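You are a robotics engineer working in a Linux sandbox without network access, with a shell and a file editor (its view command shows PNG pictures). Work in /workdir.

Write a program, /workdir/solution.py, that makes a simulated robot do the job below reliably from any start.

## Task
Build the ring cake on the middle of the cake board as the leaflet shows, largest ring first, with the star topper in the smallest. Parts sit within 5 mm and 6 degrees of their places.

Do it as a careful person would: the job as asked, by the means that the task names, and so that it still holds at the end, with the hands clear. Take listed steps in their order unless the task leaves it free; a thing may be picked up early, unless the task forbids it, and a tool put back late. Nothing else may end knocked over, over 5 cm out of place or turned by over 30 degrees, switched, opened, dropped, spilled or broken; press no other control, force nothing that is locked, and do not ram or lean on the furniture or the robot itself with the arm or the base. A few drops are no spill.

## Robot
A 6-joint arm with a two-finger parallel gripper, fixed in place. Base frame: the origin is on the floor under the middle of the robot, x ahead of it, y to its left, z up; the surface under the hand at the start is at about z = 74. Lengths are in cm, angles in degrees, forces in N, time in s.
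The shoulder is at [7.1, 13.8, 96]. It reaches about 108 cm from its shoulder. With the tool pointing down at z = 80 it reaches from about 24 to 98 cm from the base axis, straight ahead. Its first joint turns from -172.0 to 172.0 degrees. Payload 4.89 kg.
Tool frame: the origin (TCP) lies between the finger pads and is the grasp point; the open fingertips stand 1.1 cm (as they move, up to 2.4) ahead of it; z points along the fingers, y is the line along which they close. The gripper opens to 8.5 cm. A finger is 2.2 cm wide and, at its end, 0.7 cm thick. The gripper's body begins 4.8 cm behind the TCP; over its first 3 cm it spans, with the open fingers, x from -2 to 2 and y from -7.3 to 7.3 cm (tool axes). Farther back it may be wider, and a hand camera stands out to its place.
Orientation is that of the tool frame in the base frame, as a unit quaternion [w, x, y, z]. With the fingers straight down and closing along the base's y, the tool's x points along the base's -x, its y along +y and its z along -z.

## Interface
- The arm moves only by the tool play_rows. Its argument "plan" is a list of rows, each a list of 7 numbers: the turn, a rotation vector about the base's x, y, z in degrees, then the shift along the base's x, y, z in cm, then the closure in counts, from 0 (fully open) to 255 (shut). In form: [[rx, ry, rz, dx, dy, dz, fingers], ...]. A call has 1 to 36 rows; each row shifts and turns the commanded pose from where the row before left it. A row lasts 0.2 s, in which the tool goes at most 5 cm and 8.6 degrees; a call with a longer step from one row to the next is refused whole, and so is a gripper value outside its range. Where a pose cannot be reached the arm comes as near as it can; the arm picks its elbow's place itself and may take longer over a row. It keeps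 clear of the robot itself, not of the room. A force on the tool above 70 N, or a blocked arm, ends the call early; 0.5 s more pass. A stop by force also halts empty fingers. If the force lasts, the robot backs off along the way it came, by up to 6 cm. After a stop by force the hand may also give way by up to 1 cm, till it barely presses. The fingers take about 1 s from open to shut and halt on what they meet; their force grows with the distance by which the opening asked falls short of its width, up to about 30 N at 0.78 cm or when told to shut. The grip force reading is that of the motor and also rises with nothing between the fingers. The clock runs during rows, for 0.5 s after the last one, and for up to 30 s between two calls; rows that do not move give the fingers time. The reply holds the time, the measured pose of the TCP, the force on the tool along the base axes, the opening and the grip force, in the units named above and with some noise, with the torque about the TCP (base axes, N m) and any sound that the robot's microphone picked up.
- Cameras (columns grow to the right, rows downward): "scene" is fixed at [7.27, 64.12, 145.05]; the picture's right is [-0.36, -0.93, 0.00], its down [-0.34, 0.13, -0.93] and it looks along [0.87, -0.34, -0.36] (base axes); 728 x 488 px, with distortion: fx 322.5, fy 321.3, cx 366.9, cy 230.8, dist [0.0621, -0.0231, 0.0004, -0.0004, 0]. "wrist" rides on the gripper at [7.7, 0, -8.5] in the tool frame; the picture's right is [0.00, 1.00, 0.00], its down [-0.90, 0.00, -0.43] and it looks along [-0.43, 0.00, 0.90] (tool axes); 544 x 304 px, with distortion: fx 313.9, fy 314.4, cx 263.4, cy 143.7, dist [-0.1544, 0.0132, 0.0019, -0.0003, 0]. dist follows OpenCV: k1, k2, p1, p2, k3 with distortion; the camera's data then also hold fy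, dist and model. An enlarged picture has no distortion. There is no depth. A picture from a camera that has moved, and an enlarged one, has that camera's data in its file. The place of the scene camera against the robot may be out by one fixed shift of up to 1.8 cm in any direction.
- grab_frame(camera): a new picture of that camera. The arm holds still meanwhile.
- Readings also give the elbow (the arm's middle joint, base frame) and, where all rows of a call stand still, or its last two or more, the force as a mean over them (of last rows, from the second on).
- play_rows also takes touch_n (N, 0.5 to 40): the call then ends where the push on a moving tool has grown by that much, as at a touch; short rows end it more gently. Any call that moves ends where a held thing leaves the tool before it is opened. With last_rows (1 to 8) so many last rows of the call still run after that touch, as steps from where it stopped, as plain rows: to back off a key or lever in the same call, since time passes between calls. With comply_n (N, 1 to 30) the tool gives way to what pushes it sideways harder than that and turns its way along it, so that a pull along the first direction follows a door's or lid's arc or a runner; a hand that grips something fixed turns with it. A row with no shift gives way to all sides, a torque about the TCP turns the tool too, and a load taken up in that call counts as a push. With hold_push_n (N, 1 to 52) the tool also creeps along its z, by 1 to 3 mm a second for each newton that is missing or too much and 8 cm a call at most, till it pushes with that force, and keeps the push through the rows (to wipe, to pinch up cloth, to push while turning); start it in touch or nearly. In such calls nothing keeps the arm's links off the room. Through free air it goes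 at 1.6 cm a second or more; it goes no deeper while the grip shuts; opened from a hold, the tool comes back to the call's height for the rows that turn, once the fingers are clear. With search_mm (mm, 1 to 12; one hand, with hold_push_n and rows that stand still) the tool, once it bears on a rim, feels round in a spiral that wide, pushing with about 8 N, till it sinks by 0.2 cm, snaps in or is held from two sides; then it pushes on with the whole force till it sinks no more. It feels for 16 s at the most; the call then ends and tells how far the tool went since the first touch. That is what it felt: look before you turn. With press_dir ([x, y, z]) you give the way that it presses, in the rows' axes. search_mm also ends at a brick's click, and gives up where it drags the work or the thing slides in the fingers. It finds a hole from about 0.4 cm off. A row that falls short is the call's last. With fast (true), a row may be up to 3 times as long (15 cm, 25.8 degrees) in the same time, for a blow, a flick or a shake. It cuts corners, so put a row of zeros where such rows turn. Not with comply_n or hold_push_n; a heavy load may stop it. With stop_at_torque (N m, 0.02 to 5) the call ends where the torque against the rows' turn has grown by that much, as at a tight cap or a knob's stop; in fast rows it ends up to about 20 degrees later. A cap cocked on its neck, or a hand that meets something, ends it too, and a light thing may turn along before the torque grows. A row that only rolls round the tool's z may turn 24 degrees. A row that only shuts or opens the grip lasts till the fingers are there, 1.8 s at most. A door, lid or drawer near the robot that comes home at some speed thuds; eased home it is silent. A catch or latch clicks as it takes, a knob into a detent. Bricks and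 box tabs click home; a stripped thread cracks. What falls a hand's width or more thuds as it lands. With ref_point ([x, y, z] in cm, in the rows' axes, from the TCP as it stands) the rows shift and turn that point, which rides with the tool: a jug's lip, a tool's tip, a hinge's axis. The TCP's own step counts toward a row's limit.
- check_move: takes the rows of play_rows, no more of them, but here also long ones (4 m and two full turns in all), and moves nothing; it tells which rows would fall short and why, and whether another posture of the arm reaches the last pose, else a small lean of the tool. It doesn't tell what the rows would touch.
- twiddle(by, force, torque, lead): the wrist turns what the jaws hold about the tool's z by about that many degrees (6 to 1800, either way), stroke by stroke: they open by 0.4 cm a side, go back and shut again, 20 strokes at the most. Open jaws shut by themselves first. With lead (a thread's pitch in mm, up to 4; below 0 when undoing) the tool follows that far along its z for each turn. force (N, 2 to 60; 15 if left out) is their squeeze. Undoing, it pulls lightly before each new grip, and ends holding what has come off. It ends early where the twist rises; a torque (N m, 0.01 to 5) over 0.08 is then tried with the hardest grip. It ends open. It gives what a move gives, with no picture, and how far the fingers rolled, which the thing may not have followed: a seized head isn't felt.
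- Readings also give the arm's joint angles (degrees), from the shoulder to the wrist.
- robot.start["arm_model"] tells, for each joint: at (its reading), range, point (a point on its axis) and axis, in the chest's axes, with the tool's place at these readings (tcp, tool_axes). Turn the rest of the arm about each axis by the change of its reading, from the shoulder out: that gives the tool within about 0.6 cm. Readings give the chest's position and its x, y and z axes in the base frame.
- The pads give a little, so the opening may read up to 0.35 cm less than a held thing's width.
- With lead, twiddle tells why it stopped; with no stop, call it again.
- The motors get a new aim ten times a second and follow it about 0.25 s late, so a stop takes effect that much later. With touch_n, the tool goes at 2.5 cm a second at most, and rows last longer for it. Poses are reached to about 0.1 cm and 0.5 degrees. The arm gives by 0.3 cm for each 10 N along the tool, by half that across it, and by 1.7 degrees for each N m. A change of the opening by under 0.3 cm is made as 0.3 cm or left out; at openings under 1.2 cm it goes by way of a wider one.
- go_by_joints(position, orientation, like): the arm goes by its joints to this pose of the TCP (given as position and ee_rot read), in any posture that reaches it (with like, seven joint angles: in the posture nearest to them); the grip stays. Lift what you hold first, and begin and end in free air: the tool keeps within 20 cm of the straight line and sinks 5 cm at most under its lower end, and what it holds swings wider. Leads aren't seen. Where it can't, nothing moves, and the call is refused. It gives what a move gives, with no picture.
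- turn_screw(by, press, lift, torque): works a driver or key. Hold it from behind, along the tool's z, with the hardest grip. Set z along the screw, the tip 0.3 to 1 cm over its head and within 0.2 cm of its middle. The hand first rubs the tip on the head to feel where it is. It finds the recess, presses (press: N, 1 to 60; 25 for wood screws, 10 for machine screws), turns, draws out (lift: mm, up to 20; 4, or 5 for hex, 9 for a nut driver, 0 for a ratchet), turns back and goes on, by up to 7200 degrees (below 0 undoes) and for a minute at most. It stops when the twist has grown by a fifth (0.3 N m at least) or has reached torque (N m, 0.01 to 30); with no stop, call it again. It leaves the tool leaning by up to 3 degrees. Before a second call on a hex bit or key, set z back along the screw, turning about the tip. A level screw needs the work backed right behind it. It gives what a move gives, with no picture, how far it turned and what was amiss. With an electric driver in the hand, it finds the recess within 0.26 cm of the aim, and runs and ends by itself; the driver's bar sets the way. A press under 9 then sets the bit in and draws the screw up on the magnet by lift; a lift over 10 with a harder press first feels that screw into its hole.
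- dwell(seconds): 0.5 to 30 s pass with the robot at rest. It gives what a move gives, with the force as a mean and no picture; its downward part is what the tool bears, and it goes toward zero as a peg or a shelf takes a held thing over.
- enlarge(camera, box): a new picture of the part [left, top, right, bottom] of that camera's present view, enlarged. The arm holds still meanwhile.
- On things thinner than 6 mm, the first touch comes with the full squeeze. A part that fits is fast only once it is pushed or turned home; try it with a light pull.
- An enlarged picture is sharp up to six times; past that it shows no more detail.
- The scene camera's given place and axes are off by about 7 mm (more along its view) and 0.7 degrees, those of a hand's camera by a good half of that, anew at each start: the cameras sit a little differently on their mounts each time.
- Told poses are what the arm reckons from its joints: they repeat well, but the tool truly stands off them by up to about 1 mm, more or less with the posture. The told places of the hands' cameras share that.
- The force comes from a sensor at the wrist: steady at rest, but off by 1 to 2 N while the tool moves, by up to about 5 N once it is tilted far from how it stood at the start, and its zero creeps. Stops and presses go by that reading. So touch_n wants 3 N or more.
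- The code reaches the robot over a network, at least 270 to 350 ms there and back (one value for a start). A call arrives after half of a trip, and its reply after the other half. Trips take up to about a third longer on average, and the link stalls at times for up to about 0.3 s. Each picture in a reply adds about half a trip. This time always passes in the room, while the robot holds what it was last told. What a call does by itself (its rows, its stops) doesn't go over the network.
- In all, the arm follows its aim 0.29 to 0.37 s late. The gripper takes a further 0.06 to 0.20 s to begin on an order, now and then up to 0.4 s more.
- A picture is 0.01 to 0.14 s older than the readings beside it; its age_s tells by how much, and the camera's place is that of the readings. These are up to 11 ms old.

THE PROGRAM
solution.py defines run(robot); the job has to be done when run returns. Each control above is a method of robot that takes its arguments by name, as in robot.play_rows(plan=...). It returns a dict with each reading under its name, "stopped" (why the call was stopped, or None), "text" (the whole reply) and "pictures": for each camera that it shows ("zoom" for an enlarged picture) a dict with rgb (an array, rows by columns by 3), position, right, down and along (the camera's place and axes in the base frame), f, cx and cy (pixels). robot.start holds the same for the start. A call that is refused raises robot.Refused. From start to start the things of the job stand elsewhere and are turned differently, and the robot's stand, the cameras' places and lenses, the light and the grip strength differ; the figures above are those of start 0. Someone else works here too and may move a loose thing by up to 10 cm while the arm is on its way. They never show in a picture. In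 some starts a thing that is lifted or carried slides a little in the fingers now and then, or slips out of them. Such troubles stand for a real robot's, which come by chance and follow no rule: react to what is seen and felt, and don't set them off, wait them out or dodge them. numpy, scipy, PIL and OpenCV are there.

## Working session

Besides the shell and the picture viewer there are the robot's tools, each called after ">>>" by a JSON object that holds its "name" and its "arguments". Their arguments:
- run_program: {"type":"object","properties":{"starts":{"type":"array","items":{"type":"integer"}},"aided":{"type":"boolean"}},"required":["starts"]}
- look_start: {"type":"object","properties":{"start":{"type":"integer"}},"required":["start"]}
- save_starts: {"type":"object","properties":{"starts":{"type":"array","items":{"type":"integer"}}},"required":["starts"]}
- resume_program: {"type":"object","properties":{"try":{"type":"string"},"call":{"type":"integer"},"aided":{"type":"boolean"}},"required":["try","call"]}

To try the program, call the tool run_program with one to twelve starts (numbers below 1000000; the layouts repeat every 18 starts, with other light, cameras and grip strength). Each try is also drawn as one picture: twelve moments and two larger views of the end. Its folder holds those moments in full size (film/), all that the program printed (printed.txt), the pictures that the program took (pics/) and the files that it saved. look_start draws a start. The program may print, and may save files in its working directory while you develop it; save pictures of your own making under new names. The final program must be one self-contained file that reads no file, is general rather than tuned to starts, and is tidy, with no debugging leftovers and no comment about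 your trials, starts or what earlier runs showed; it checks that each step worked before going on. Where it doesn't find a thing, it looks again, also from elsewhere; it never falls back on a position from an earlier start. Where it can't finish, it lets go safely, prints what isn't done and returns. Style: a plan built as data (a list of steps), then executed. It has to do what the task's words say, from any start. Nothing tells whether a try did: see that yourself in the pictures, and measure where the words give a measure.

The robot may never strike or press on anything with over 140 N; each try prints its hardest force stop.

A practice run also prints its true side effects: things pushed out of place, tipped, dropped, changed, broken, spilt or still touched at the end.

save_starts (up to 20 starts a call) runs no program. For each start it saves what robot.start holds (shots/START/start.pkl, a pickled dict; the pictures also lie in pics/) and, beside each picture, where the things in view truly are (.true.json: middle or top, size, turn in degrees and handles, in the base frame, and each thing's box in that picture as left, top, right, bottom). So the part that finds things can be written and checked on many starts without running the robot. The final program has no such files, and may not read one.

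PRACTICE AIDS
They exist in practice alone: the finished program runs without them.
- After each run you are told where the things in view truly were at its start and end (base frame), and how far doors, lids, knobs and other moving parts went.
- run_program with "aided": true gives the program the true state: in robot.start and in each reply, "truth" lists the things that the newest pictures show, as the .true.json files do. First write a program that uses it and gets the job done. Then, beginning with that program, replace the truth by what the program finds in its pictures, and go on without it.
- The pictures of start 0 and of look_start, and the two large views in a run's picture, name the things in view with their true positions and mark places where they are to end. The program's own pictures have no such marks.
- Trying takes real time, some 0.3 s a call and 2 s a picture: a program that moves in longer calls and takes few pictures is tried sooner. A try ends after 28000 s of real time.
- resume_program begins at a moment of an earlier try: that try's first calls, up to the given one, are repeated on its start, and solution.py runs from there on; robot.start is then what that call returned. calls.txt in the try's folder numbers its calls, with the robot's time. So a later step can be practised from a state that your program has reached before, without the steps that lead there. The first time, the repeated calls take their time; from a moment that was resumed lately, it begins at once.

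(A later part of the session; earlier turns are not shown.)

View /workdir/pics/m.png

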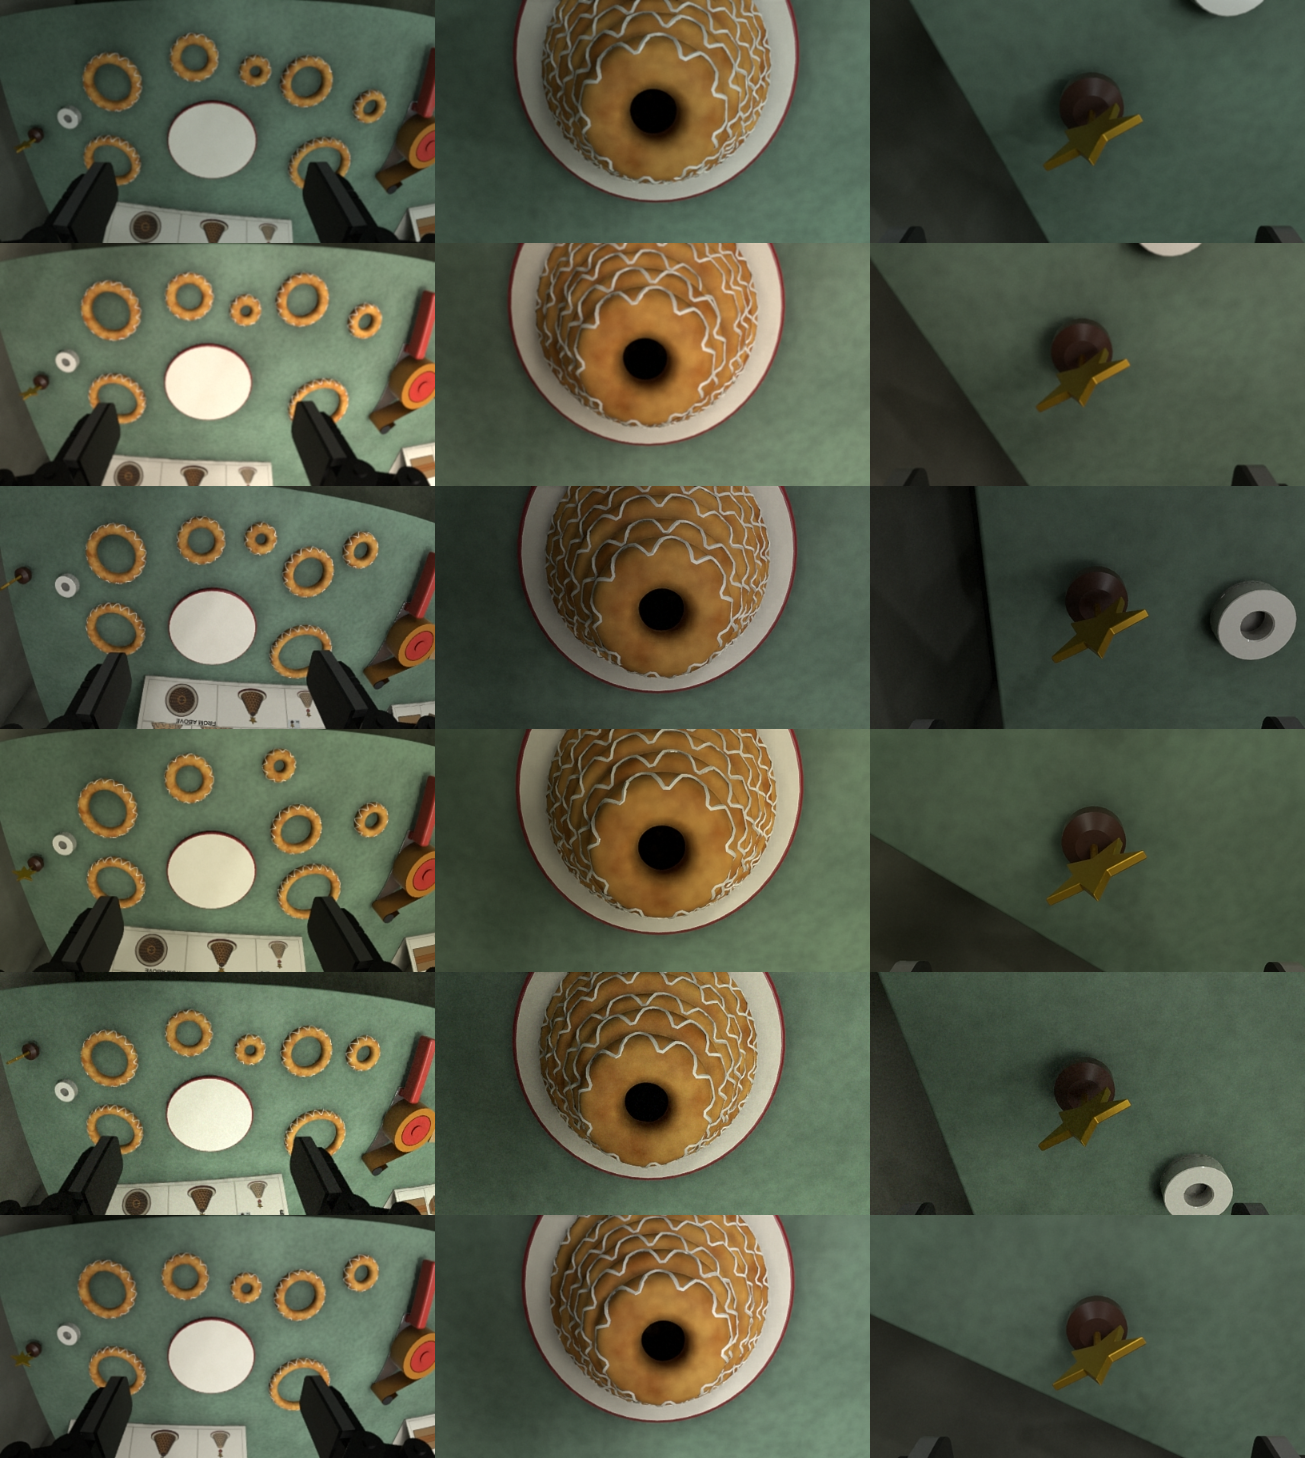

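```bash
cd /workdir; cat > dev/col2.py <<'E'
import pickle,cv2,numpy as np
rows=[]
for s,tag in ((0,'lift0'),(14,'topperz'),(10,'topz6'),(6,'low3'),(16,'tliftz'),(14,'survey')):
    L=pickle.load(open(f'/workdir/runs/006_start{s}/log.pkl','rb'))
    t,r,l=[x for x in L if x[0]==tag][0]
    rgb=list(r['pictures'].values())[0]['rgb'][:300]
    im=cv2.GaussianBlur(rgb.astype(np.float32),(0,0),0.8)+4
    a=np.log(im[...,0]/im[...,1]); b=np.log(im[...,1]/im[...,2])
    f=lambda x,lo,hi: cv2.applyColorMap(np.clip((x-lo)/(hi-lo)*255,0,255).astype(np.uint8),cv2.COLORMAP_TURBO)
    rows.append(cv2.resize(np.hstack([rgb[...,::-1],f(a,-0.4,0.8),f(b,-0.2,1.8)]),None,fx=0.8,fy=0.8))
cv2.imwrite('/workdir/pics/m.png',np.vstack(rows))
E
python3 dev/col2.py
```

```text
(no output)
```

View /workdir/pics/m.png

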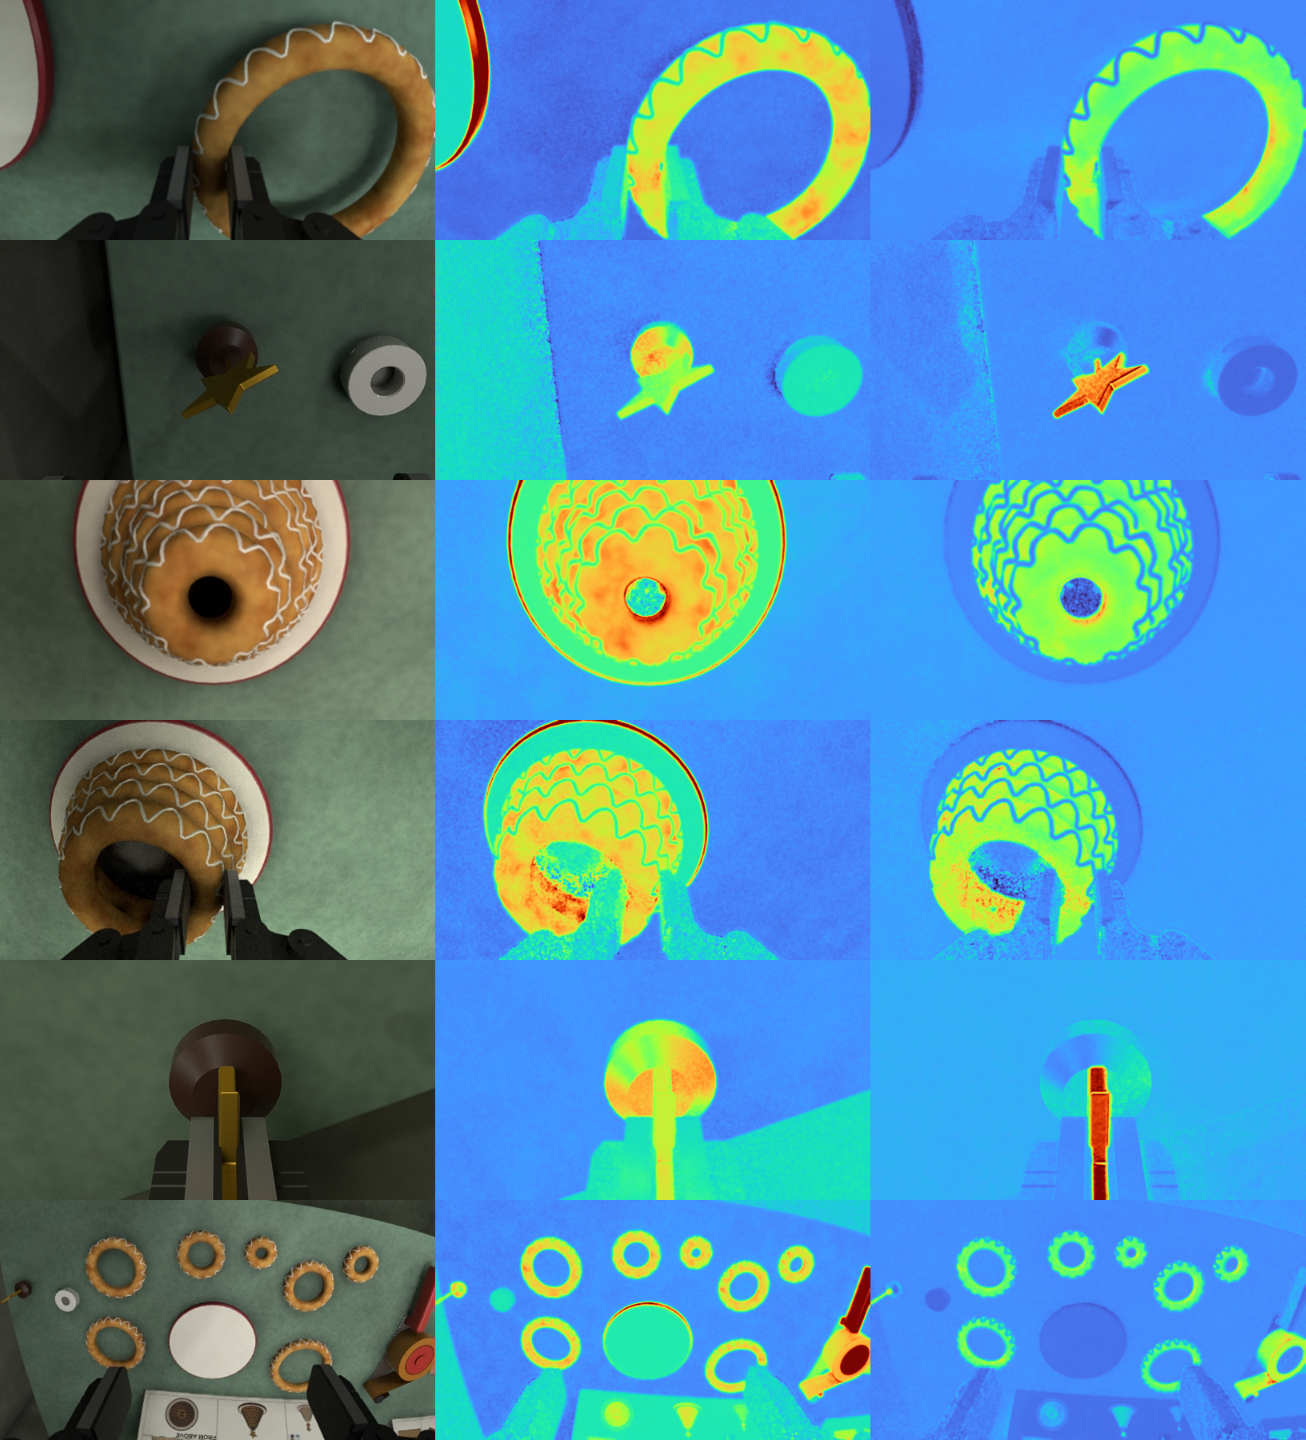

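```bash
cd /workdir; ls . dev runs; cat > dev/vis.py <<'E'
import cv2
import numpy as np
from scipy.ndimage import map_coordinates
from scipy.optimize import least_squares
from scipy.spatial.transform import Rotation

UP = np.array([0.0, 0.0, 1.0])
RING_RADII = (5.6, 4.95, 4.3, 3.65, 3.0, 2.35, 1.7)
RING_HALF_WALL = 0.88
RING_HEIGHT = 1.5
BOARD_RADIUS = 8.35
BOARD_HEIGHT = 1.2


def unit(v):
    v = np.asarray(v, float)
    return v / np.linalg.norm(v, axis=-1, keepdims=True)


def fingertip_reach(opening):
    return np.sqrt(5.715 ** 2 - (opening / 2 - 0.6) ** 2) - 3.19


def finger_boxes(opening):
    h, t = opening / 2, fingertip_reach(opening)
    return [((-1.15, 1.15), (h, h + 0.75), (t - 3.9, t)),
            ((-1.2, 1.2), (h + 0.3, h + 1.5), (t - 4.5, t - 0.9)),
            ((-2.0, 2.0), (max(h - 0.1, 0), h + 2.4), (t - 5.6, t - 3.9)),
            ((-2.0, 2.0), (max(h - 0.1, 0), h + 4.5), (t - 7.0, t - 5.0))]


class View:
    def __init__(self, picture, tool=None, opening=None, mount=np.zeros(6), cast=(0.0, 0.09)):
        self.told_axes = np.array([picture[k] for k in ("right", "down", "along")], float).T
        self.told_origin = np.array(picture["position"], float)
        self.matrix = np.array([[picture["f"], 0, picture["cx"]], [0, picture.get("fy", picture["f"]), picture["cy"]], [0, 0, 1.0]])
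        self.dist = np.array(picture.get("dist", np.zeros(5)), float)
        self.rgb = np.asarray(picture["rgb"])
        self.size = self.rgb.shape[1::-1]
        self.tool, self.opening = tool, opening
        self.set_mount(mount)
        self.smooth = cv2.GaussianBlur(self.rgb.astype(np.float32), (0, 0), 0.7)
        self.set_cast(cast)
        self.clear = np.ones(self.rgb.shape[:2], np.uint8)
        if tool is not None:
            for xs, ys, zs in finger_boxes(opening):
                for side in (-1, 1):
                    box = np.array([(x, side * y, z) for x in xs for y in ys for z in zs])
                    pixels = self.pixels(tool[0] + tool[1].apply(box), limit=False)
                    cv2.fillConvexPoly(self.clear, cv2.convexHull(pixels.astype(np.int32)), 0)
            margin = 2 * int(self.matrix[0, 0] / 90) + 1
            self.clear = cv2.erode(self.clear, np.ones((margin, margin), np.uint8))

    def set_mount(self, mount):
        self.axes = self.told_axes @ Rotation.from_rotvec(mount[3:], degrees=True).as_matrix()
        self.origin = self.told_origin + self.told_axes @ mount[:3]

    def set_cast(self, cast):
        red, green, blue = np.moveaxis(self.smooth + 4, 2, 0)
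        self.warm = np.log(red / green) - cast[0]
        self.yellow = np.log(green / blue) - cast[1]
        self.bright = self.smooth.max(2)

    def pixels(self, points, limit=True):
        local = (np.asarray(points, float) - self.origin) @ self.axes
        x, y = np.moveaxis(local[..., :2] / np.maximum(local[..., 2:], 0.1), -1, 0)
        k1, k2, p1, p2, k3 = self.dist
        raw = x * x + y * y
        r = np.minimum(raw, 2.2)
        gain = 1 + r * (k1 + r * (k2 + r * k3))
        u = x * gain + 2 * p1 * x * y + p2 * (r + 2 * x * x)
        v = y * gain + p1 * (r + 2 * y * y) + 2 * p2 * x * y
        return np.stack([u, v], -1) * np.diag(self.matrix)[:2] + self.matrix[:2, 2]

    def local_rays(self, pixels):
        if not len(pixels):
            return np.zeros((0, 3))
        stop = (cv2.TERM_CRITERIA_COUNT, 20, 0)
        flat = cv2.undistortPointsIter(np.asarray(pixels, float).reshape(-1, 1, 2), self.matrix, self.dist, None, None, stop)[:, 0]
        return unit(np.c_[flat, np.ones(len(flat))])

    def sample(self, image, pixels, order=1):
        return map_coordinates(image.astype(np.float32), [pixels[..., 1], pixels[..., 0]], order=order, cval=0.0)

    def scale(self, point):
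        return self.matrix[0, 0] / max((np.asarray(point) - self.origin) @ self.axes[:, 2], 3.0)

    def outline(self, score):
        """Subpixel points where score falls through zero, with their outward normals."""
        found = []
        for dy, dx in ((0, 1), (1, 0)):
            a, b = score[:score.shape[0] - dy, :score.shape[1] - dx], score[dy:, dx:]
            v, u = np.nonzero((a > 0) != (b > 0))
            t = a[v, u] / (a[v, u] - b[v, u])
            found.append(np.c_[u + t * dx, v + t * dy])
        points = np.vstack(found)
        points = points[(points > 3).all(1) & (points < np.array(self.size) - 4).all(1)]
        points = points[self.sample(self.clear, points, 0) > 0]
        soft = cv2.GaussianBlur(np.tanh(score * 8), (0, 0), 1.2)
        slope = np.stack([self.sample(g, points) for g in np.gradient(soft)[::-1]], 1)
        return points, -slope / (np.linalg.norm(slope, axis=1, keepdims=True) + 1e-9)

    def dough(self):
        return np.minimum(1.5 * (self.warm - 0.06), self.yellow - 0.3)


def tilt_of(v):
    return Rotation.from_rotvec([v[0], v[1], 0.0], degrees=True)


ARC = np.linspace(0, 2 * np.pi, 60, endpoint=False)
CIRCLE = np.c_[np.cos(ARC), np.sin(ARC), 0 * ARC]


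def ring_gap(origin, rays, centre, tilt, radius):
    """How far each ray passes outside a ring's dough, and at which of its stations."""
    frame = tilt.as_matrix() * [1, 1, 2 * RING_HALF_WALL / RING_HEIGHT]
    core = radius * CIRCLE - (origin - centre) @ frame
    square = (core ** 2).sum(1) - (unit(rays @ frame) @ core.T) ** 2
    at, rows = square.argmin(1), np.arange(len(rays))
    a, b, c = square[rows, at - 1], square[rows, at], square[rows, (at + 1) % len(ARC)]
    return np.sqrt(np.maximum(b - (a - c) ** 2 / (8 * (a + c - 2 * b) + 1e-12), 0)) - RING_HALF_WALL, at


def on_plane(origin, rays, z):
    return origin + rays * ((z - origin[2]) / rays[:, 2:])


def board_edge(view, centre, gate):
    """Camera-frame rays along the edge where the board's white top meets its red rim."""
    arc = np.linspace(0, 2 * np.pi, 120, endpoint=False)
    steps = np.arange(-gate - 0.4, gate + 0.4, 0.02)
    spokes = np.c_[np.cos(arc), np.sin(arc), 0 * arc][:, None] * (BOARD_RADIUS + steps)[None, :, None]
    pixels = view.pixels(centre + spokes)
    green, warm, yellow, clear = (view.sample(m, pixels) for m in (view.smooth[..., 1], view.warm, view.yellow, view.clear))
    span = max(4, int(1.6 / view.scale(centre) / 0.02))
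    found = []
    for g, w, y, c, p in zip(green, warm, yellow, clear, pixels):
        if len(g) <= 3 * span:
            break
        drop = (g[:-2 * span] - g[2 * span:]) / (g[:-2 * span] + 10)
        drop *= (abs(w[:-2 * span]) < 0.1) & (abs(y[:-2 * span]) < 0.15) & (c[:-2 * span] > 0.99) & (c[2 * span:] > 0.99)
        drop *= y[2 * span:] < 0.25
        i = drop.argmax()
        if drop[i] > 0.25:
            fall = np.maximum(-np.diff(g[i:i + 2 * span + 1]), 0) ** 2
            at = i + 0.5 + fall @ np.arange(2 * span) / fall.sum()
            found.append([np.interp(at, np.arange(len(p)), p[:, k]) for k in (0, 1)])
    return view.local_rays(np.array(found))


def board_gap(view, rays, centre):
    return np.linalg.norm(on_plane(view.origin, rays @ view.axes.T, centre[2]) - centre, axis=1) - BOARD_RADIUS


def fit_board(view, guess, gate=2.5):
    centre = np.array(guess, float)
    for reach in (gate, 0.6):
        rays = board_edge(view, centre, reach)
        if len(rays) < 25:
            return None, rays
        fit = least_squares(lambda q: board_gap(view, rays, np.r_[q, centre[2]]), centre[:2], loss="cauchy", f_scale=reach / 8)
        centre[:2] = fit.x
    return centre, rays
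E
cat > dev/t1.py <<'E'
import pickle,sys,numpy as np,cv2
sys.path.insert(0,'dev')
import vis
from vis import *
def load(run):
    out=[]
    for t,r,l in pickle.load(open(run+'/log.pkl','rb')):
        k,p=list(r['pictures'].items())[0]
        if k=='scene': continue
        w,x,y,z=l['ee_rot']
        out.append((t,p,(np.array(l['position']),Rotation.from_quat([x,y,z,w])),l['opening'],r['truth']))
    return out
def calib(L,free=False):
    V=[View(p,tool,op) for t,p,tool,op,T in L if t=='survey']
    B=np.array([t for t in L[0][4] if t['name']=='cake board'][0]['centre']); B[2]=75.2
    c,_=fit_board(V[0],B); px=V[0].pixels(c+CIRCLE*4); cast=[np.median(V[0].sample(m,px))+o for m,o in((V[0].warm,0),(V[0].yellow,0.09))]
    for v in V: v.set_cast(cast)
    R=[fit_board(v,B)[1] for v in V]
    def res(q):
        out=[]
        for v,r in zip(V,R):
            v.set_mount(q[:6]); out.append(board_gap(v,r,np.r_[q[6:8],75.2])-q[8]-q[9]/v.scale(B))
        return np.r_[np.concatenate(out),q[:3]*0.03,q[3:6]*0.03,q[8]*(0 if free else 100)]
    f=least_squares(res,np.r_[np.zeros(6),B[:2],0,0],loss='soft_l1',f_scale=0.03)
    return f.x,cast,B,np.std(f.fun),[len(r) for r in R]
RUNS=['runs/005_start5']+['runs/006_start%d'%s for s in (0,10,14,16,6,9)]
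if __name__=='__main__':
    np.set_printoptions(precision=3,suppress=True,linewidth=200)
    for run in RUNS:
        L=load(run); x,cast,B,sd,n=calib(L,True); print(run,x[:6],x[6:8]-B[:2],x[8:],np.round(cast,2),round(sd,3),n)
    ims=[]
    for t,p,tool,op,T in L:
        if t in('pre0','lift1','lift5','side3','tlift','low6'):
            v=View(p,tool,op,x[:6],cast); im=np.clip(v.rgb[...,::-1]*1.8,0,255).astype(np.uint8).copy()
            cv2.drawContours(im,cv2.findContours(v.clear,cv2.RETR_LIST,cv2.CHAIN_APPROX_NONE)[0],-1,(255,0,255)); ims.append(im)
    cv2.imwrite('pics/m.png',np.vstack([np.hstack(ims[:3]),np.hstack(ims[3:6])]))
E
python3 dev/t1.py
```

```text
.:
dev
overview.py
pics
runs
shots
solution.py
start0

dev:
aided1.py
base.py
col.py
col2.py
mont.py

runs:
002_start1
003_start5
004_start5
005_start5
006_start0
006_start10
006_start14
006_start16
006_start6
006_start9
runs/005_start5 [ 0.21  -0.08  -0.683 -0.159  0.067 -0.138] [0.087 0.024] [-0.098  0.036] [0.05 0.15] 0.026 [120, 96, 99, 108, 111, 120]
runs/006_start0 [ 0.075 -0.018  0.946 -0.18  -0.276  0.109] [0.047 0.05 ] [-0.12   0.163] [-0.02  0.08] 0.024 [120, 96, 97, 100, 100, 120]
runs/006_start10 [ 0.17  -0.139  0.077 -0.505  0.583  0.506] [ 0.044 -0.041] [-0.128  0.215] [0.03 0.11] 0.024 [120, 100, 97, 102, 103, 120]
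runs/006_start14 [-0.486 -0.23   0.361  0.015  0.347  0.499] [0.084 0.021] [-0.126  0.017] [0.02 0.08] 0.022 [120, 95, 96, 108, 108, 120]
runs/006_start16 [-0.293 -0.197  1.03   0.092  0.179 -0.111] [-0.103  0.062] [-0.154  0.137] [0.03 0.17] 0.02 [120, 95, 97, 105, 102, 120]
runs/006_start6 [ 0.18  -0.343 -0.235  0.036  0.252 -0.07 ] [ 0.06  -0.004] [-0.133  0.041] [-0.    0.11] 0.022 [120, 98, 96, 114, 108, 120]
runs/006_start9 [-0.255 -0.13  -0.191  0.197  0.045  0.261] [0.034 0.033] [-0.139  0.182] [0.02 0.08] 0.027 [120, 93, 97, 110, 112, 120]
```

View /workdir/pics/m.png

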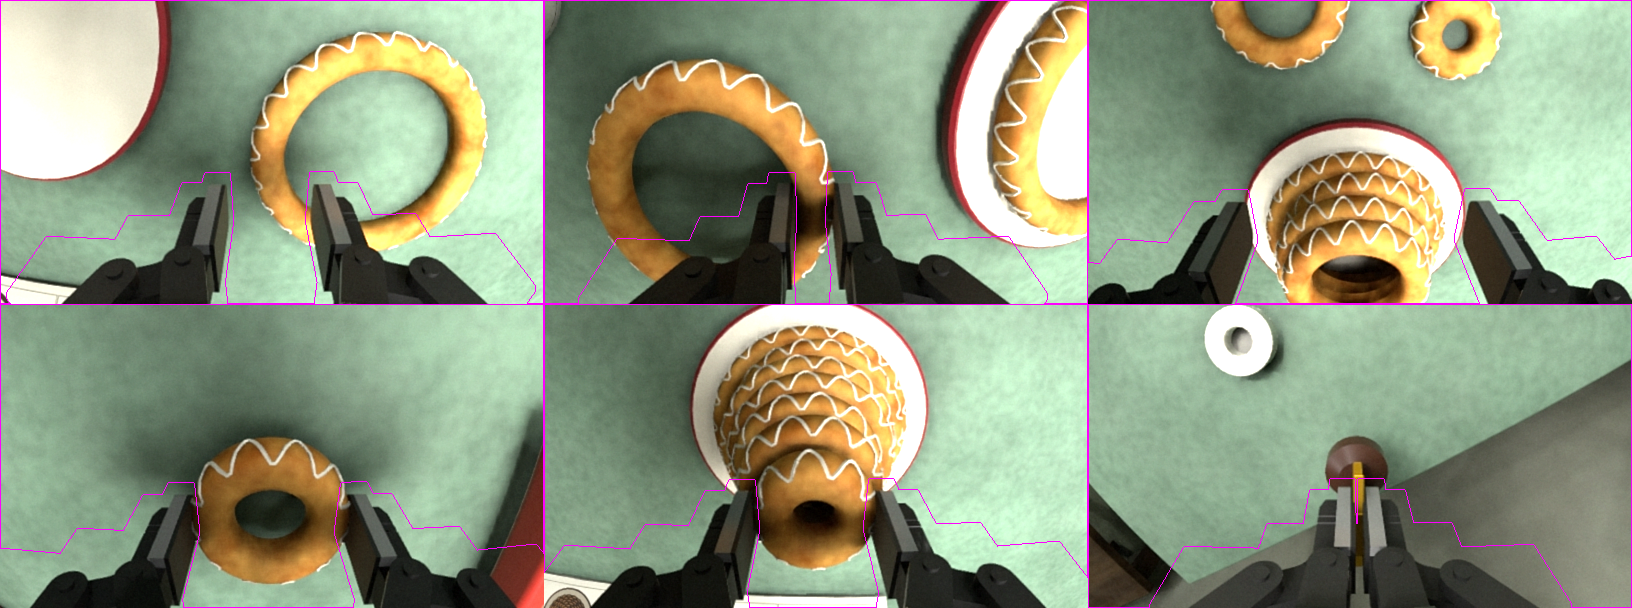

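```bash
cd /workdir; python3 - <<'E'
s=open('dev/vis.py').read()
s=s.replace("BOARD_RADIUS = 8.35","BOARD_RADIUS = 8.23")
s=s.replace("""((-1.2, 1.2), (h + 0.3, h + 1.5), (t - 4.5, t - 0.9)),
            ((-2.0, 2.0), (max(h - 0.1, 0), h + 2.4), (t - 5.6, t - 3.9)),
            ((-2.0, 2.0), (max(h - 0.1, 0), h + 4.5), (t - 7.0, t - 5.0))]""","""((-1.1, 1.1), (h + 0.3, h + 1.4), (t - 4.5, t - 1.2)),
            ((-1.8, 1.8), (h + 0.1, h + 2.0), (t - 5.6, t - 4.3)),
            ((-1.8, 1.8), (h + 0.1, h + 3.8), (t - 7.5, t - 5.7))]""")
s+='''

def ring_edge(view, near):
    """Rays along the dough's outline, and rays a little outside it."""
    size = 2 * int(0.14 * view.scale(near) + 1) + 1
    score = cv2.morphologyEx(view.dough(), cv2.MORPH_CLOSE, cv2.getStructuringElement(cv2.MORPH_ELLIPSE, (size, size)))
    points, normals = view.outline(score)
    step = 0.1 * view.scale(near)
    return [view.local_rays(p) @ view.axes.T for p in (points, points + step * normals)]


def fit_ring(views, radius, centre, tilt, play, gate=0.8, others=()):
    """Fits a ring's pose to the dough's outline; play is how far x, y, z and the two tilts may be off."""
    centre, play = np.asarray(centre, float), np.asarray(play, float)
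    edges = []
    for view in views:
        rays, outside = ring_edge(view, centre)
        keep = np.linalg.norm(np.cross(rays, centre - view.origin), axis=1) < radius + 1.5 + gate
        for other in others:
            keep[keep] &= abs(ring_gap(view.origin, rays[keep], *other)[0]) > 0.15
        stride = 1 + keep.sum() // 700
        edges.append((view.origin, rays[keep][::stride], outside[keep][::stride]))

    def pose(q):
        return centre + q[:3], tilt_of(q[3:5]) * tilt, radius

    q = np.zeros(6)
    for reach in (gate, gate / 2, 0.25, 0.15):
        chosen = []
        for origin, rays, outside in edges:
            gap = ring_gap(origin, rays, *pose(q))[0]
            good = (abs(gap) < reach) & (ring_gap(origin, outside, *pose(q))[0] - gap > 0.06)
            chosen.append((origin, rays[good]))
        count = sum(len(r) for _, r in chosen)
        if count < 25:
            return centre, tilt, 0.0, 0
        weight = np.sqrt(30 / count)

        def residual(q):
            gaps = np.concatenate([ring_gap(o, r, *pose(q))[0] for o, r in chosen]) - q[5]
            soft = np.sign(gaps) * reach / 3 * np.sqrt(np.log1p((3 * gaps / reach) ** 2))
            return np.r_[soft * weight / 0.04, q[:5] / play, q[5] / 0.05]
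        q = least_squares(residual, q, x_scale=[1, 1, 1, 10, 10, 1], max_nfev=12, ftol=1e-3).x
    stations = set()
    for origin, rays in chosen:
        gap, at = ring_gap(origin, rays, *pose(q))
        stations |= set(at[abs(gap - q[5]) < 0.1] // 2)
    return (*pose(q)[:2], len(stations) / 30, q[5])
'''
open('dev/vis.py','w').write(s)
E
cat > dev/t2.py <<'E'
import sys,time; sys.path.insert(0,'dev')
from t1 import *
np.set_printoptions(precision=2,suppress=True,linewidth=200)
S={}
DS=[13.2,11.9,10.6,9.3,8.0,6.7,5.4]
rng=np.random.default_rng(0); t0=time.time(); n=0
for run in RUNS[1:]:
    L=load(run); x,cast,B,sd,_=calib(L)
    for t,p,tool,op,T in L:
        if t[-1] not in '0123456' : continue
        k=int(t[-1]); tag=t[:-1]
        if tag in('rel','side','low'): continue
        tr=[a for a in T if a['name']=='almond ring' and abs(max(a['size'])-DS[k])<0.3]
        if not tr: continue
        C=np.array(tr[0]['centre']); 
        if tag in('pre','at'): C[2]=74.75
        if tag in('top','topz'): C[2]=75.95+1.5*k
        v=View(p,tool,op,x[:6],cast)
        held=tag in('lift','over')
        oth=[(np.r_[B[:2],75.95+1.5*j],Rotation.identity(),RING_RADII[j]) for j in range(k)] if tag in('over','top','topz') else []
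        c,tl,cov,bias=fit_ring([v],RING_RADII[k],C+np.r_[rng.uniform(-.3,.3,2),0],Rotation.identity(),[1,1,.5,5,5] if held else [2,2,.02,.2,.2],others=oth); n+=1
        e=tool[1].inv().apply(c-C)
        S.setdefault((tag,k),[]).append([*e,*tool[1].inv().apply(tl.as_rotvec(degrees=True))[:2],cov,bias])
print((time.time()-t0)/n)
for key in sorted(S):
    a=np.array(S[key]); print(key,a.mean(0),a.std(0)[:6])
E
python3 dev/t2.py
```

```text
0.03259049710773286
('at', 0) [ 0.08 -0.04  0.01  0.1  -0.    0.81  0.03] [0.04 0.04 0.   0.02 0.04 0.02]
('at', 1) [ 0.09  0.1   0.   -0.03 -0.02  0.74  0.04] [0.05 0.03 0.01 0.05 0.04 0.1 ]
('at', 2) [ 0.13 -0.04  0.01  0.11  0.02  0.82  0.05] [0.03 0.04 0.   0.01 0.01 0.02]
('at', 3) [ 0.05  0.08  0.   -0.03 -0.01  0.87  0.06] [0.04 0.03 0.01 0.06 0.02 0.02]
('at', 4) [ 0.13 -0.02 -0.01  0.01 -0.01  0.82  0.05] [0.05 0.03 0.01 0.02 0.01 0.03]
('at', 5) [0.05 0.08 0.   0.01 0.01 0.99 0.09] [0.05 0.05 0.   0.01 0.02 0.01]
('at', 6) [ 0.07  0.   -0.01 -0.   -0.05  0.98  0.07] [0.03 0.03 0.   0.01 0.03 0.02]
('lift', 0) [-0.07  0.01  0.41  0.71 -4.14  0.69  0.06] [0.06 0.02 0.11 0.7  0.59 0.04]
('lift', 1) [-0.22  0.07  0.6  -1.15 -4.53  0.64  0.07] [0.08 0.03 0.24 1.16 1.16 0.06]
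('lift', 2) [-0.19  0.    0.53  1.54 -4.73  0.73  0.08] [0.06 0.07 0.14 0.94 1.14 0.04]
('lift', 3) [-0.29  0.02  0.63 -2.18 -6.68  0.67  0.08] [0.08 0.05 0.15 1.67 1.22 0.02]
('lift', 4) [-0.29 -0.03  0.63  2.61 -7.45  0.75  0.07] [0.22 0.09 0.37 1.6  4.75 0.03]
('lift', 5) [-0.14  0.07  0.3   0.49 -5.16  0.88  0.08] [0.08 0.04 0.11 0.76 0.99 0.03]
('lift', 6) [ 0.03  0.07  0.06  0.44 -4.18  1.    0.07] [0.06 0.04 0.05 0.46 1.08 0.  ]
('over', 0) [-0.06  0.02  0.46  0.58 -4.03  0.7   0.05] [0.04 0.05 0.11 1.18 0.76 0.07]
('over', 1) [-0.21  0.1   0.43 -1.02 -4.65  0.72 -0.  ] [0.11 0.05 0.21 1.24 1.38 0.02]
('over', 2) [-0.16 -0.04  0.29  0.92 -3.94  0.7  -0.02] [0.1  0.05 0.15 0.98 0.84 0.03]
('over', 3) [-0.23  0.02  0.37 -2.6  -4.89  0.63 -0.02] [0.07 0.04 0.07 1.43 0.63 0.04]
('over', 4) [-0.45  0.02  0.5   1.42 -4.72  0.61 -0.02] [0.26 0.03 0.32 0.94 2.21 0.03]
('over', 5) [-0.32  0.05  0.24  0.2  -3.42  0.46 -0.01] [0.06 0.04 0.05 0.92 1.29 0.03]
('over', 6) [-0.43  0.04  0.3   1.38 -3.49  0.44 -0.02] [0.28 0.08 0.14 2.14 2.81 0.01]
('pre', 0) [ 0.09 -0.04  0.    0.04  0.01  0.91  0.02] [0.05 0.04 0.   0.03 0.02 0.01]
('pre', 1) [ 0.08  0.07 -0.    0.07 -0.02  0.87  0.03] [0.04 0.04 0.01 0.06 0.04 0.06]
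('pre', 2) [ 0.11 -0.04  0.01  0.07  0.02  0.88  0.03] [0.03 0.05 0.   0.02 0.01 0.02]
('pre', 3) [ 0.06  0.07 -0.    0.01 -0.01  0.91  0.04] [0.04 0.03 0.   0.01 0.01 0.02]
('pre', 4) [ 0.14 -0.   -0.01  0.01 -0.01  0.92  0.02] [0.05 0.04 0.   0.01 0.01 0.02]
('pre', 5) [ 0.08  0.05 -0.01  0.01 -0.03  1.    0.04] [0.06 0.04 0.   0.   0.02 0.  ]
('pre', 6) [ 0.06 -0.   -0.01 -0.01 -0.05  1.    0.04] [0.04 0.03 0.   0.   0.01 0.  ]
('top', 0) [ 0.02  0.06 -0.01  0.05 -0.05  0.79  0.05] [0.05 0.04 0.   0.01 0.01 0.02]
('top', 1) [ 0.09 -0.01  0.    0.   -0.05  0.73  0.08] [0.02 0.12 0.01 0.02 0.03 0.13]
('top', 2) [ 0.15 -0.07 -0.01  0.03 -0.07  0.72  0.08] [0.05 0.04 0.01 0.02 0.05 0.12]
('top', 3) [ 0.15 -0.01 -0.    0.01 -0.04  0.81  0.07] [0.04 0.04 0.01 0.02 0.03 0.08]
('top', 4) [ 0.14 -0.1  -0.   -0.01 -0.03  0.91  0.05] [0.05 0.08 0.01 0.01 0.04 0.12]
('top', 5) [ 0.08 -0.03  0.   -0.03  0.01  0.97  0.03] [0.07 0.01 0.   0.01 0.02 0.05]
('top', 6) [ 0.06  0.03 -0.   -0.01 -0.01  0.99  0.05] [0.05 0.04 0.01 0.01 0.04 0.02]
('topz', 0) [ 0.05  0.05 -0.01  0.02 -0.09  1.    0.02] [0.05 0.04 0.   0.02 0.01 0.  ]
('topz', 1) [ 0.11 -0.01  0.    0.03 -0.04  0.89  0.07] [0.03 0.11 0.01 0.02 0.04 0.13]
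('topz', 2) [ 0.11 -0.04 -0.01  0.01 -0.1   0.82  0.06] [0.08 0.04 0.01 0.02 0.05 0.12]
('topz', 3) [ 0.14  0.01  0.    0.   -0.03  0.78  0.06] [0.03 0.06 0.01 0.02 0.04 0.07]
('topz', 4) [ 0.12 -0.08 -0.   -0.02 -0.03  0.92  0.04] [0.05 0.07 0.   0.02 0.03 0.11]
('topz', 5) [ 0.06 -0.   -0.   -0.03 -0.01  0.98  0.01] [0.06 0.01 0.01 0.01 0.04 0.02]
('topz', 6) [ 0.03  0.05 -0.01 -0.   -0.04  0.91  0.01] [0.07 0.04 0.01 0.   0.04 0.11]
```

```bash
cd /workdir; cat > dev/t3.py <<'E'
import sys,time; sys.path.insert(0,'dev')
from t1 import *
DS=[13.2,11.9,10.6,9.3,8.0,6.7,5.4]
A=np.linspace(0,2*np.pi,720,endpoint=False); CC=np.c_[np.cos(A),np.sin(A),0*A]
D={}
for run in RUNS[1:]:
    L=load(run); x,cast,B,sd,_=calib(L)
    for t,p,tool,op,T in L:
        if t[:-1] not in('pre','at','lift'): continue
        v=View(p,tool,op,x[:6],cast)
        for tr in T:
            if tr['name']!='almond ring' or tr['centre'][2]>75: continue
            k=DS.index(tr['size'][0]); C=np.array(tr['centre']); C[2]=74.75; C[:2]+=x[6:8]-B[:2]
            if np.linalg.norm(C-v.origin)>24: continue
            pts,nor=v.outline(v.dough()); rays=v.local_rays(pts)@v.axes.T
            keep=np.linalg.norm(np.cross(rays,C-v.origin),axis=1)<RING_RADII[k]+1.5; rays=rays[keep]
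            if not len(rays): continue
            core=C+CC*RING_RADII[k]-v.origin
            al=rays@core.T; sq=(core**2).sum(1)-al**2; at=sq.argmin(1); i=np.arange(len(rays))
            d=rays*al[i,at][:,None]-core[at]
            D.setdefault(k,[]).append(np.c_[(d*CC[at]).sum(1),d[:,2]])
ims=[]
for k in (0,2,4,6):
    a=np.vstack(D[k]); H=np.histogram2d(-a[:,1],a[:,0],bins=120,range=[[-1.5,1.5]]*2)[0]
    im=cv2.resize(cv2.applyColorMap(np.clip(np.sqrt(H/H.max())*255,0,255).astype(np.uint8),cv2.COLORMAP_INFERNO),(360,360),interpolation=0)
    cv2.ellipse(im,(180,180),(int(.88*120),90),0,0,360,(0,255,0)); ims.append(im)
    ang=np.degrees(np.arctan2(a[:,1],a[:,0]))%360; r=np.linalg.norm(a,axis=1); out=[]
    for c in range(0,360,15):
        m=(abs((ang-c+180)%360-180)<7.5)&(r>0.6)&(r<1.3)
        if m.sum()>100: h,e=np.histogram(r[m],bins=35,range=(.6,1.3)); out.append('%d:%.2f'%(c,e[np.convolve(h,[1,2,3,2,1],'same').argmax()]+.01))
    print(k,' '.join(out))
cv2.imwrite('pics/m.png',np.hstack(ims))
E
python3 dev/t3.py
```

```text
0 0:0.95 15:0.95 30:0.93 45:0.93 60:0.95 150:0.75 165:0.77 180:0.83 195:0.89 210:0.95 225:0.95 240:0.93 345:1.03
2 0:0.99 15:0.93 30:0.95 45:0.93 60:0.95 150:0.79 165:0.75 180:0.81 195:0.93 210:0.99 225:0.99 345:1.07
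4 0:0.97 15:0.91 30:0.95 45:0.95 150:0.79 165:0.77 180:0.81 195:0.91 210:0.97 225:0.97 315:1.09 330:0.65 345:1.09
6 0:0.97 15:0.89 30:0.95 45:0.91 60:0.95 135:0.85 150:0.81 165:0.79 180:0.87 195:0.93 210:0.95 225:0.97 315:1.11 330:1.11 345:0.95
```

View /workdir/pics/m.png

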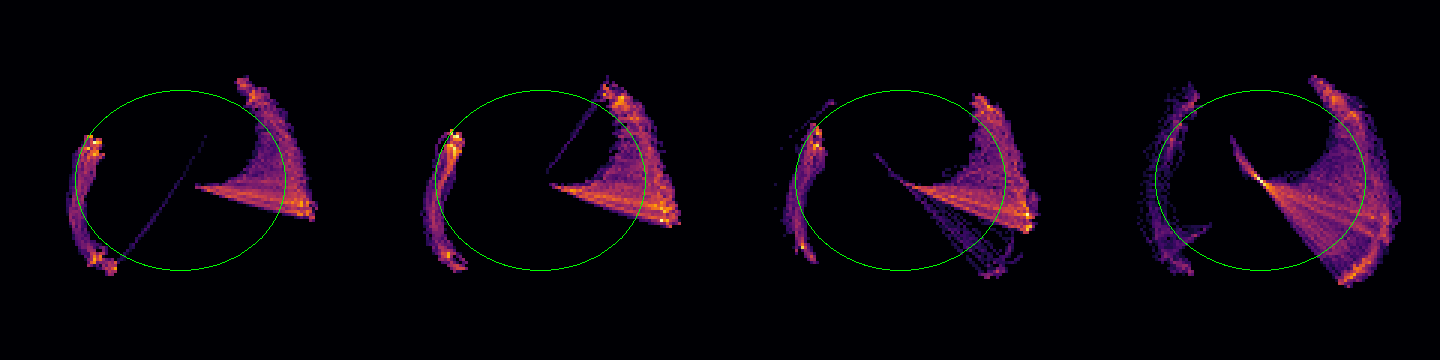

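```bash
cd /workdir; python3 - <<'E'
s=open('dev/vis.py').read()
i=s.index("def ring_gap"); j=s.index("def on_plane")
s=s[:i]+'''def ring_pass(origin, rays, centre, tilt, radius):
    frame = tilt.as_matrix()
    start, rays = (origin - centre) @ frame, rays @ frame
    core = radius * CIRCLE - start
    square = (core ** 2).sum(1) - (rays @ core.T) ** 2
    at, rows = square.argmin(1), np.arange(len(rays))
    a, b, c = square[rows, at - 1], square[rows, at], square[rows, (at + 1) % len(ARC)]
    angle = (at + (a - c) / (2 * (a + c - 2 * b) + 1e-12)) * ARC[1]
    spoke = np.c_[np.cos(angle), np.sin(angle), 0 * angle]
    core = radius * spoke - start
    miss = rays * (rays * core).sum(1, keepdims=True) - core
    miss = np.c_[(miss * spoke).sum(1), miss[:, 2]]
    return miss, at


def ring_gap(origin, rays, centre, tilt, radius):
    """How far each ray passes outside a ring's dough, and at which of its stations."""
    miss, at = ring_pass(origin, rays, centre, tilt, radius)
    far = np.linalg.norm(miss, axis=1) + 1e-9
    return far - (miss @ RING_SECTION.T).max(1) / far, at


'''+s[j:]
s=s.replace("RING_HALF_WALL = 0.88\n","RING_SECTION = np.array([(0.85, -0.72), (0.97, -0.35), (0.9, 0.25), (0.65, 0.65), (0.2, 0.75), (-0.4, 0.65), (-0.75, 0.1), (-0.83, -0.35), (-0.68, -0.72)])\n")
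open('dev/vis.py','w').write(s)
E
cat > dev/t3.py <<'E'
import sys,time; sys.path.insert(0,'dev')
from t1 import *
np.set_printoptions(precision=2,suppress=True,linewidth=200)
DS=[13.2,11.9,10.6,9.3,8.0,6.7,5.4]
M=[]; I=Rotation.identity()
for run in RUNS[1:]:
    L=load(run); x,cast,B,sd,_=calib(L)
    for t,p,tool,op,T in L:
        if t[:-1] not in('pre','at','lift'): continue
        v=View(p,tool,op,x[:6],cast)
        for tr in T:
            if tr['name']!='almond ring' or tr['centre'][2]>75: continue
            k=DS.index(tr['size'][0]); C=np.array(tr['centre']); C[2]=74.75; C[:2]+=x[6:8]-B[:2]
            if np.linalg.norm(C-v.origin)>20: continue
            rays,out=ring_edge(v,C)
            g=ring_gap(v.origin,rays,C,I,RING_RADII[k])[0]; ok=(abs(g)<.25)&(ring_gap(v.origin,out,C,I,RING_RADII[k])[0]-g>.06)
            M.append(ring_pass(v.origin,rays[ok],C,I,RING_RADII[k])[0])
a=np.vstack(M)[::5]; r=np.linalg.norm(a,axis=1); S0=RING_SECTION.copy()
f=least_squares(lambda q: np.r_[r-(a@q.reshape(-1,2).T).max(1)/r,(q-S0.ravel())*2],S0.ravel(),loss='cauchy',f_scale=0.05)
print(f.x.reshape(-1,2).round(2).tolist(),np.std(f.fun))
ang=np.degrees(np.arctan2(a[:,1],a[:,0]))%360
print(' '.join('%d:%.2f/%.2f'%(c,np.median(r[m]),np.median(f.fun[:len(r)][m])) for c in range(0,360,15) for m in [abs((ang-c+180)%360-180)<7.5] if m.sum()>30))
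s=open('dev/vis.py').read(); i=s.index('RING_SECTION = '); j=s.index('\n',i)
open('dev/vis.py','w').write(s[:i]+'RING_SECTION = np.array(%s)'%[tuple(p) for p in f.x.reshape(-1,2).round(2).tolist()]+s[j:])
E
python3 dev/t3.py; python3 dev/t2.py | grep -v "^('at"
```

```text
[[0.92, -0.63], [0.95, -0.25], [0.89, 0.23], [0.68, 0.65], [0.2, 0.75], [-0.59, 0.63], [-0.79, 0.11], [-0.83, -0.44], [-0.76, -0.63]] 0.06388051966774234
0:0.95/-0.00 15:0.91/-0.00 30:0.92/0.00 45:0.93/-0.01 60:0.94/0.02 135:0.85/-0.01 150:0.81/0.00 165:0.79/-0.00 180:0.83/-0.00 195:0.92/0.00 210:0.97/-0.00 225:0.99/0.00 240:0.93/-0.03 315:1.10/0.00 330:1.09/-0.01 345:1.04/-0.00
0.03907855162544856
('lift', 0) [-0.13  0.04  0.38  1.9  -3.18  0.8   0.03] [0.06 0.02 0.07 0.54 0.6  0.  ]
('lift', 1) [-0.28  0.01  0.59 -2.5  -4.17  0.79  0.04] [0.08 0.03 0.23 1.53 1.25 0.02]
('lift', 2) [-0.26  0.    0.45  2.2  -3.38  0.79  0.02] [0.06 0.06 0.12 1.43 1.01 0.02]
('lift', 3) [-0.33  0.06  0.52 -2.12 -2.56  0.77  0.03] [0.09 0.03 0.15 1.19 0.73 0.04]
('lift', 4) [-0.39 -0.03  0.62  2.   -4.37  0.78  0.01] [0.21 0.09 0.32 1.63 3.15 0.02]
('lift', 5) [-0.26  0.06  0.35  0.1  -1.9   0.92  0.02] [0.11 0.04 0.13 0.53 0.58 0.04]
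('lift', 6) [-0.21  0.05  0.27 -0.4  -1.9   1.    0.01] [0.08 0.04 0.05 0.44 0.26 0.  ]
('over', 0) [-0.11  0.05  0.38  1.9  -3.2   0.79  0.01] [0.03 0.06 0.05 0.61 0.44 0.02]
('over', 1) [-0.31  0.05  0.59 -1.77 -3.83  0.71  0.01] [0.11 0.04 0.2  1.29 1.27 0.02]
('over', 2) [-0.27  0.01  0.5   1.45 -3.07  0.7   0.01] [0.11 0.04 0.14 0.92 0.86 0.03]
('over', 3) [-0.35  0.    0.56 -2.76 -3.47  0.63 -0.  ] [0.08 0.05 0.07 1.31 0.5  0.04]
('over', 4) [-0.53  0.02  0.65  1.33 -2.68  0.58 -0.02] [0.29 0.03 0.33 1.18 2.31 0.03]
('over', 5) [-0.25  0.04  0.34 -0.17 -3.26  0.44 -0.02] [0.08 0.04 0.06 0.45 0.83 0.04]
('over', 6) [-0.38  0.    0.38 -0.21 -2.36  0.43 -0.02] [0.15 0.05 0.09 0.93 0.88 0.02]
('pre', 0) [-0.01  0.04 -0.01 -0.04 -0.04  0.91 -0.01] [0.05 0.05 0.   0.02 0.01 0.02]
('pre', 1) [-0.02  0.02  0.01 -0.04  0.02  0.92  0.01] [0.05 0.04 0.   0.02 0.01 0.02]
('pre', 2) [-0.01  0.03 -0.    0.01 -0.02  0.89  0.  ] [0.03 0.05 0.   0.01 0.01 0.01]
('pre', 3) [-0.04  0.01  0.01 -0.05  0.04  0.9   0.  ] [0.04 0.02 0.   0.01 0.02 0.02]
('pre', 4) [ 0.01  0.04 -0.   -0.   -0.02  0.93 -0.01] [0.05 0.03 0.   0.01 0.02 0.01]
('pre', 5) [-0.03  0.04  0.   -0.01  0.02  1.    0.01] [0.05 0.04 0.   0.   0.02 0.  ]
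('pre', 6) [-0.05  0.01 -0.   -0.01 -0.    1.    0.  ] [0.04 0.03 0.   0.   0.   0.  ]
('top', 0) [-0.01  0.04 -0.01  0.01 -0.02  0.79 -0.03] [0.05 0.04 0.   0.01 0.01 0.02]
('top', 1) [ 0.09 -0.01  0.01 -0.02  0.01  0.81  0.06] [0.04 0.09 0.01 0.01 0.02 0.08]
('top', 2) [ 0.09 -0.07  0.   -0.01  0.01  0.74  0.04] [0.09 0.08 0.01 0.01 0.03 0.2 ]
('top', 3) [ 0.08 -0.01  0.    0.01 -0.01  0.87  0.06] [0.05 0.04 0.   0.01 0.02 0.08]
('top', 4) [ 0.06 -0.09  0.   -0.01 -0.01  0.93  0.05] [0.05 0.08 0.   0.01 0.02 0.1 ]
('top', 5) [-0.   -0.03  0.   -0.03  0.02  0.97  0.03] [0.07 0.01 0.   0.01 0.01 0.05]
('top', 6) [ 0.    0.03  0.01 -0.01  0.03  0.93  0.07] [0.04 0.03 0.   0.01 0.03 0.07]
('topz', 0) [ 0.01  0.04 -0.01  0.01 -0.03  1.   -0.03] [0.05 0.04 0.   0.   0.01 0.  ]
('topz', 1) [ 0.09 -0.02  0.01 -0.01  0.02  0.88  0.05] [0.05 0.09 0.01 0.01 0.02 0.11]
('topz', 2) [ 0.05 -0.02  0.   -0.01  0.01  0.81  0.02] [0.07 0.04 0.01 0.01 0.03 0.12]
('topz', 3) [ 0.07  0.02  0.    0.   -0.    0.79  0.05] [0.02 0.07 0.01 0.01 0.02 0.14]
('topz', 4) [ 0.05 -0.07 -0.   -0.02 -0.01  0.92  0.04] [0.05 0.07 0.   0.01 0.02 0.1 ]
('topz', 5) [-0.02 -0.   -0.   -0.04  0.01  0.96  0.02] [0.06 0.01 0.   0.   0.02 0.04]
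('topz', 6) [-0.01  0.04 -0.   -0.01 -0.01  0.93  0.03] [0.04 0.03 0.   0.01 0.02 0.08]
```

```bash
cd /workdir; cat > dev/t4.py <<'E'
import sys,time; sys.path.insert(0,'dev')
from t1 import *
np.set_printoptions(precision=2,suppress=True,linewidth=200)
DS=[13.2,11.9,10.6,9.3,8.0,6.7,5.4]; I=Rotation.identity()
def draw(v,im,c,tl,r,col,z=2):
    u,w=np.meshgrid(np.arange(v.size[0]),np.arange(v.size[1])); rays=v.local_rays(np.c_[u.ravel(),w.ravel()])@v.axes.T
    g=ring_gap(v.origin,rays,c,tl,r)[0].reshape(u.shape).astype(np.float32); g=cv2.resize(g,None,fx=z,fy=z)
    cv2.drawContours(im,cv2.findContours((g<0).astype(np.uint8),cv2.RETR_LIST,cv2.CHAIN_APPROX_NONE)[0],-1,col)
if __name__=='__main__':
  L=load(RUNS[4]); x,cast,B,sd,_=calib(L); ims=[]
  for t,p,tool,op,T in L:
    if t in('at1','lift1','at3','lift3'):
        k=int(t[-1]); v=View(p,tool,op,x[:6],cast)
        C=np.array([a for a in T if a['name']=='almond ring' and abs(max(a['size'])-DS[k])<0.3][0]['centre'])
        if t[0]=='a': C[2]=74.75
        im=cv2.resize(v.rgb[...,::-1],None,fx=2,fy=2); draw(v,im,C,I,RING_RADII[k],(0,255,0))
        c,tl,cov,b=fit_ring([v],RING_RADII[k],C,I,[1,1,.5,5,5]); draw(v,im,c,tl,RING_RADII[k],(255,0,255)); print(t,C,c-C,tl.as_rotvec(degrees=True),cov,b,p['age_s'])
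        ims.append(im[100:,:760])
  cv2.imwrite('pics/m.png',np.vstack([np.hstack(ims[:2]),np.hstack(ims[2:])]))
E
python3 dev/t4.py
```

```text
at1 [ 73.5  -31.4   74.75] [-0.08  0.03 -0.05] [ 0.3  -0.34  0.  ] 0.8 0.01486783670070942 0.029
lift1 [ 73.5 -31.4  76.6] [ 0.18  0.01 -0.48] [ 1.71 -3.58  0.  ] 0.8 0.047599975537417856 0.046
at3 [61.8   2.9  74.75] [-0.02  0.03 -0.05] [0.48 0.11 0.  ] 0.8666666666666667 0.007161004079402177 0.024
lift3 [61.9  2.9 76.7] [ 0.26  0.06 -0.53] [ 1.13 -2.25  0.  ] 0.7666666666666667 0.03919966568020311 0.027
```

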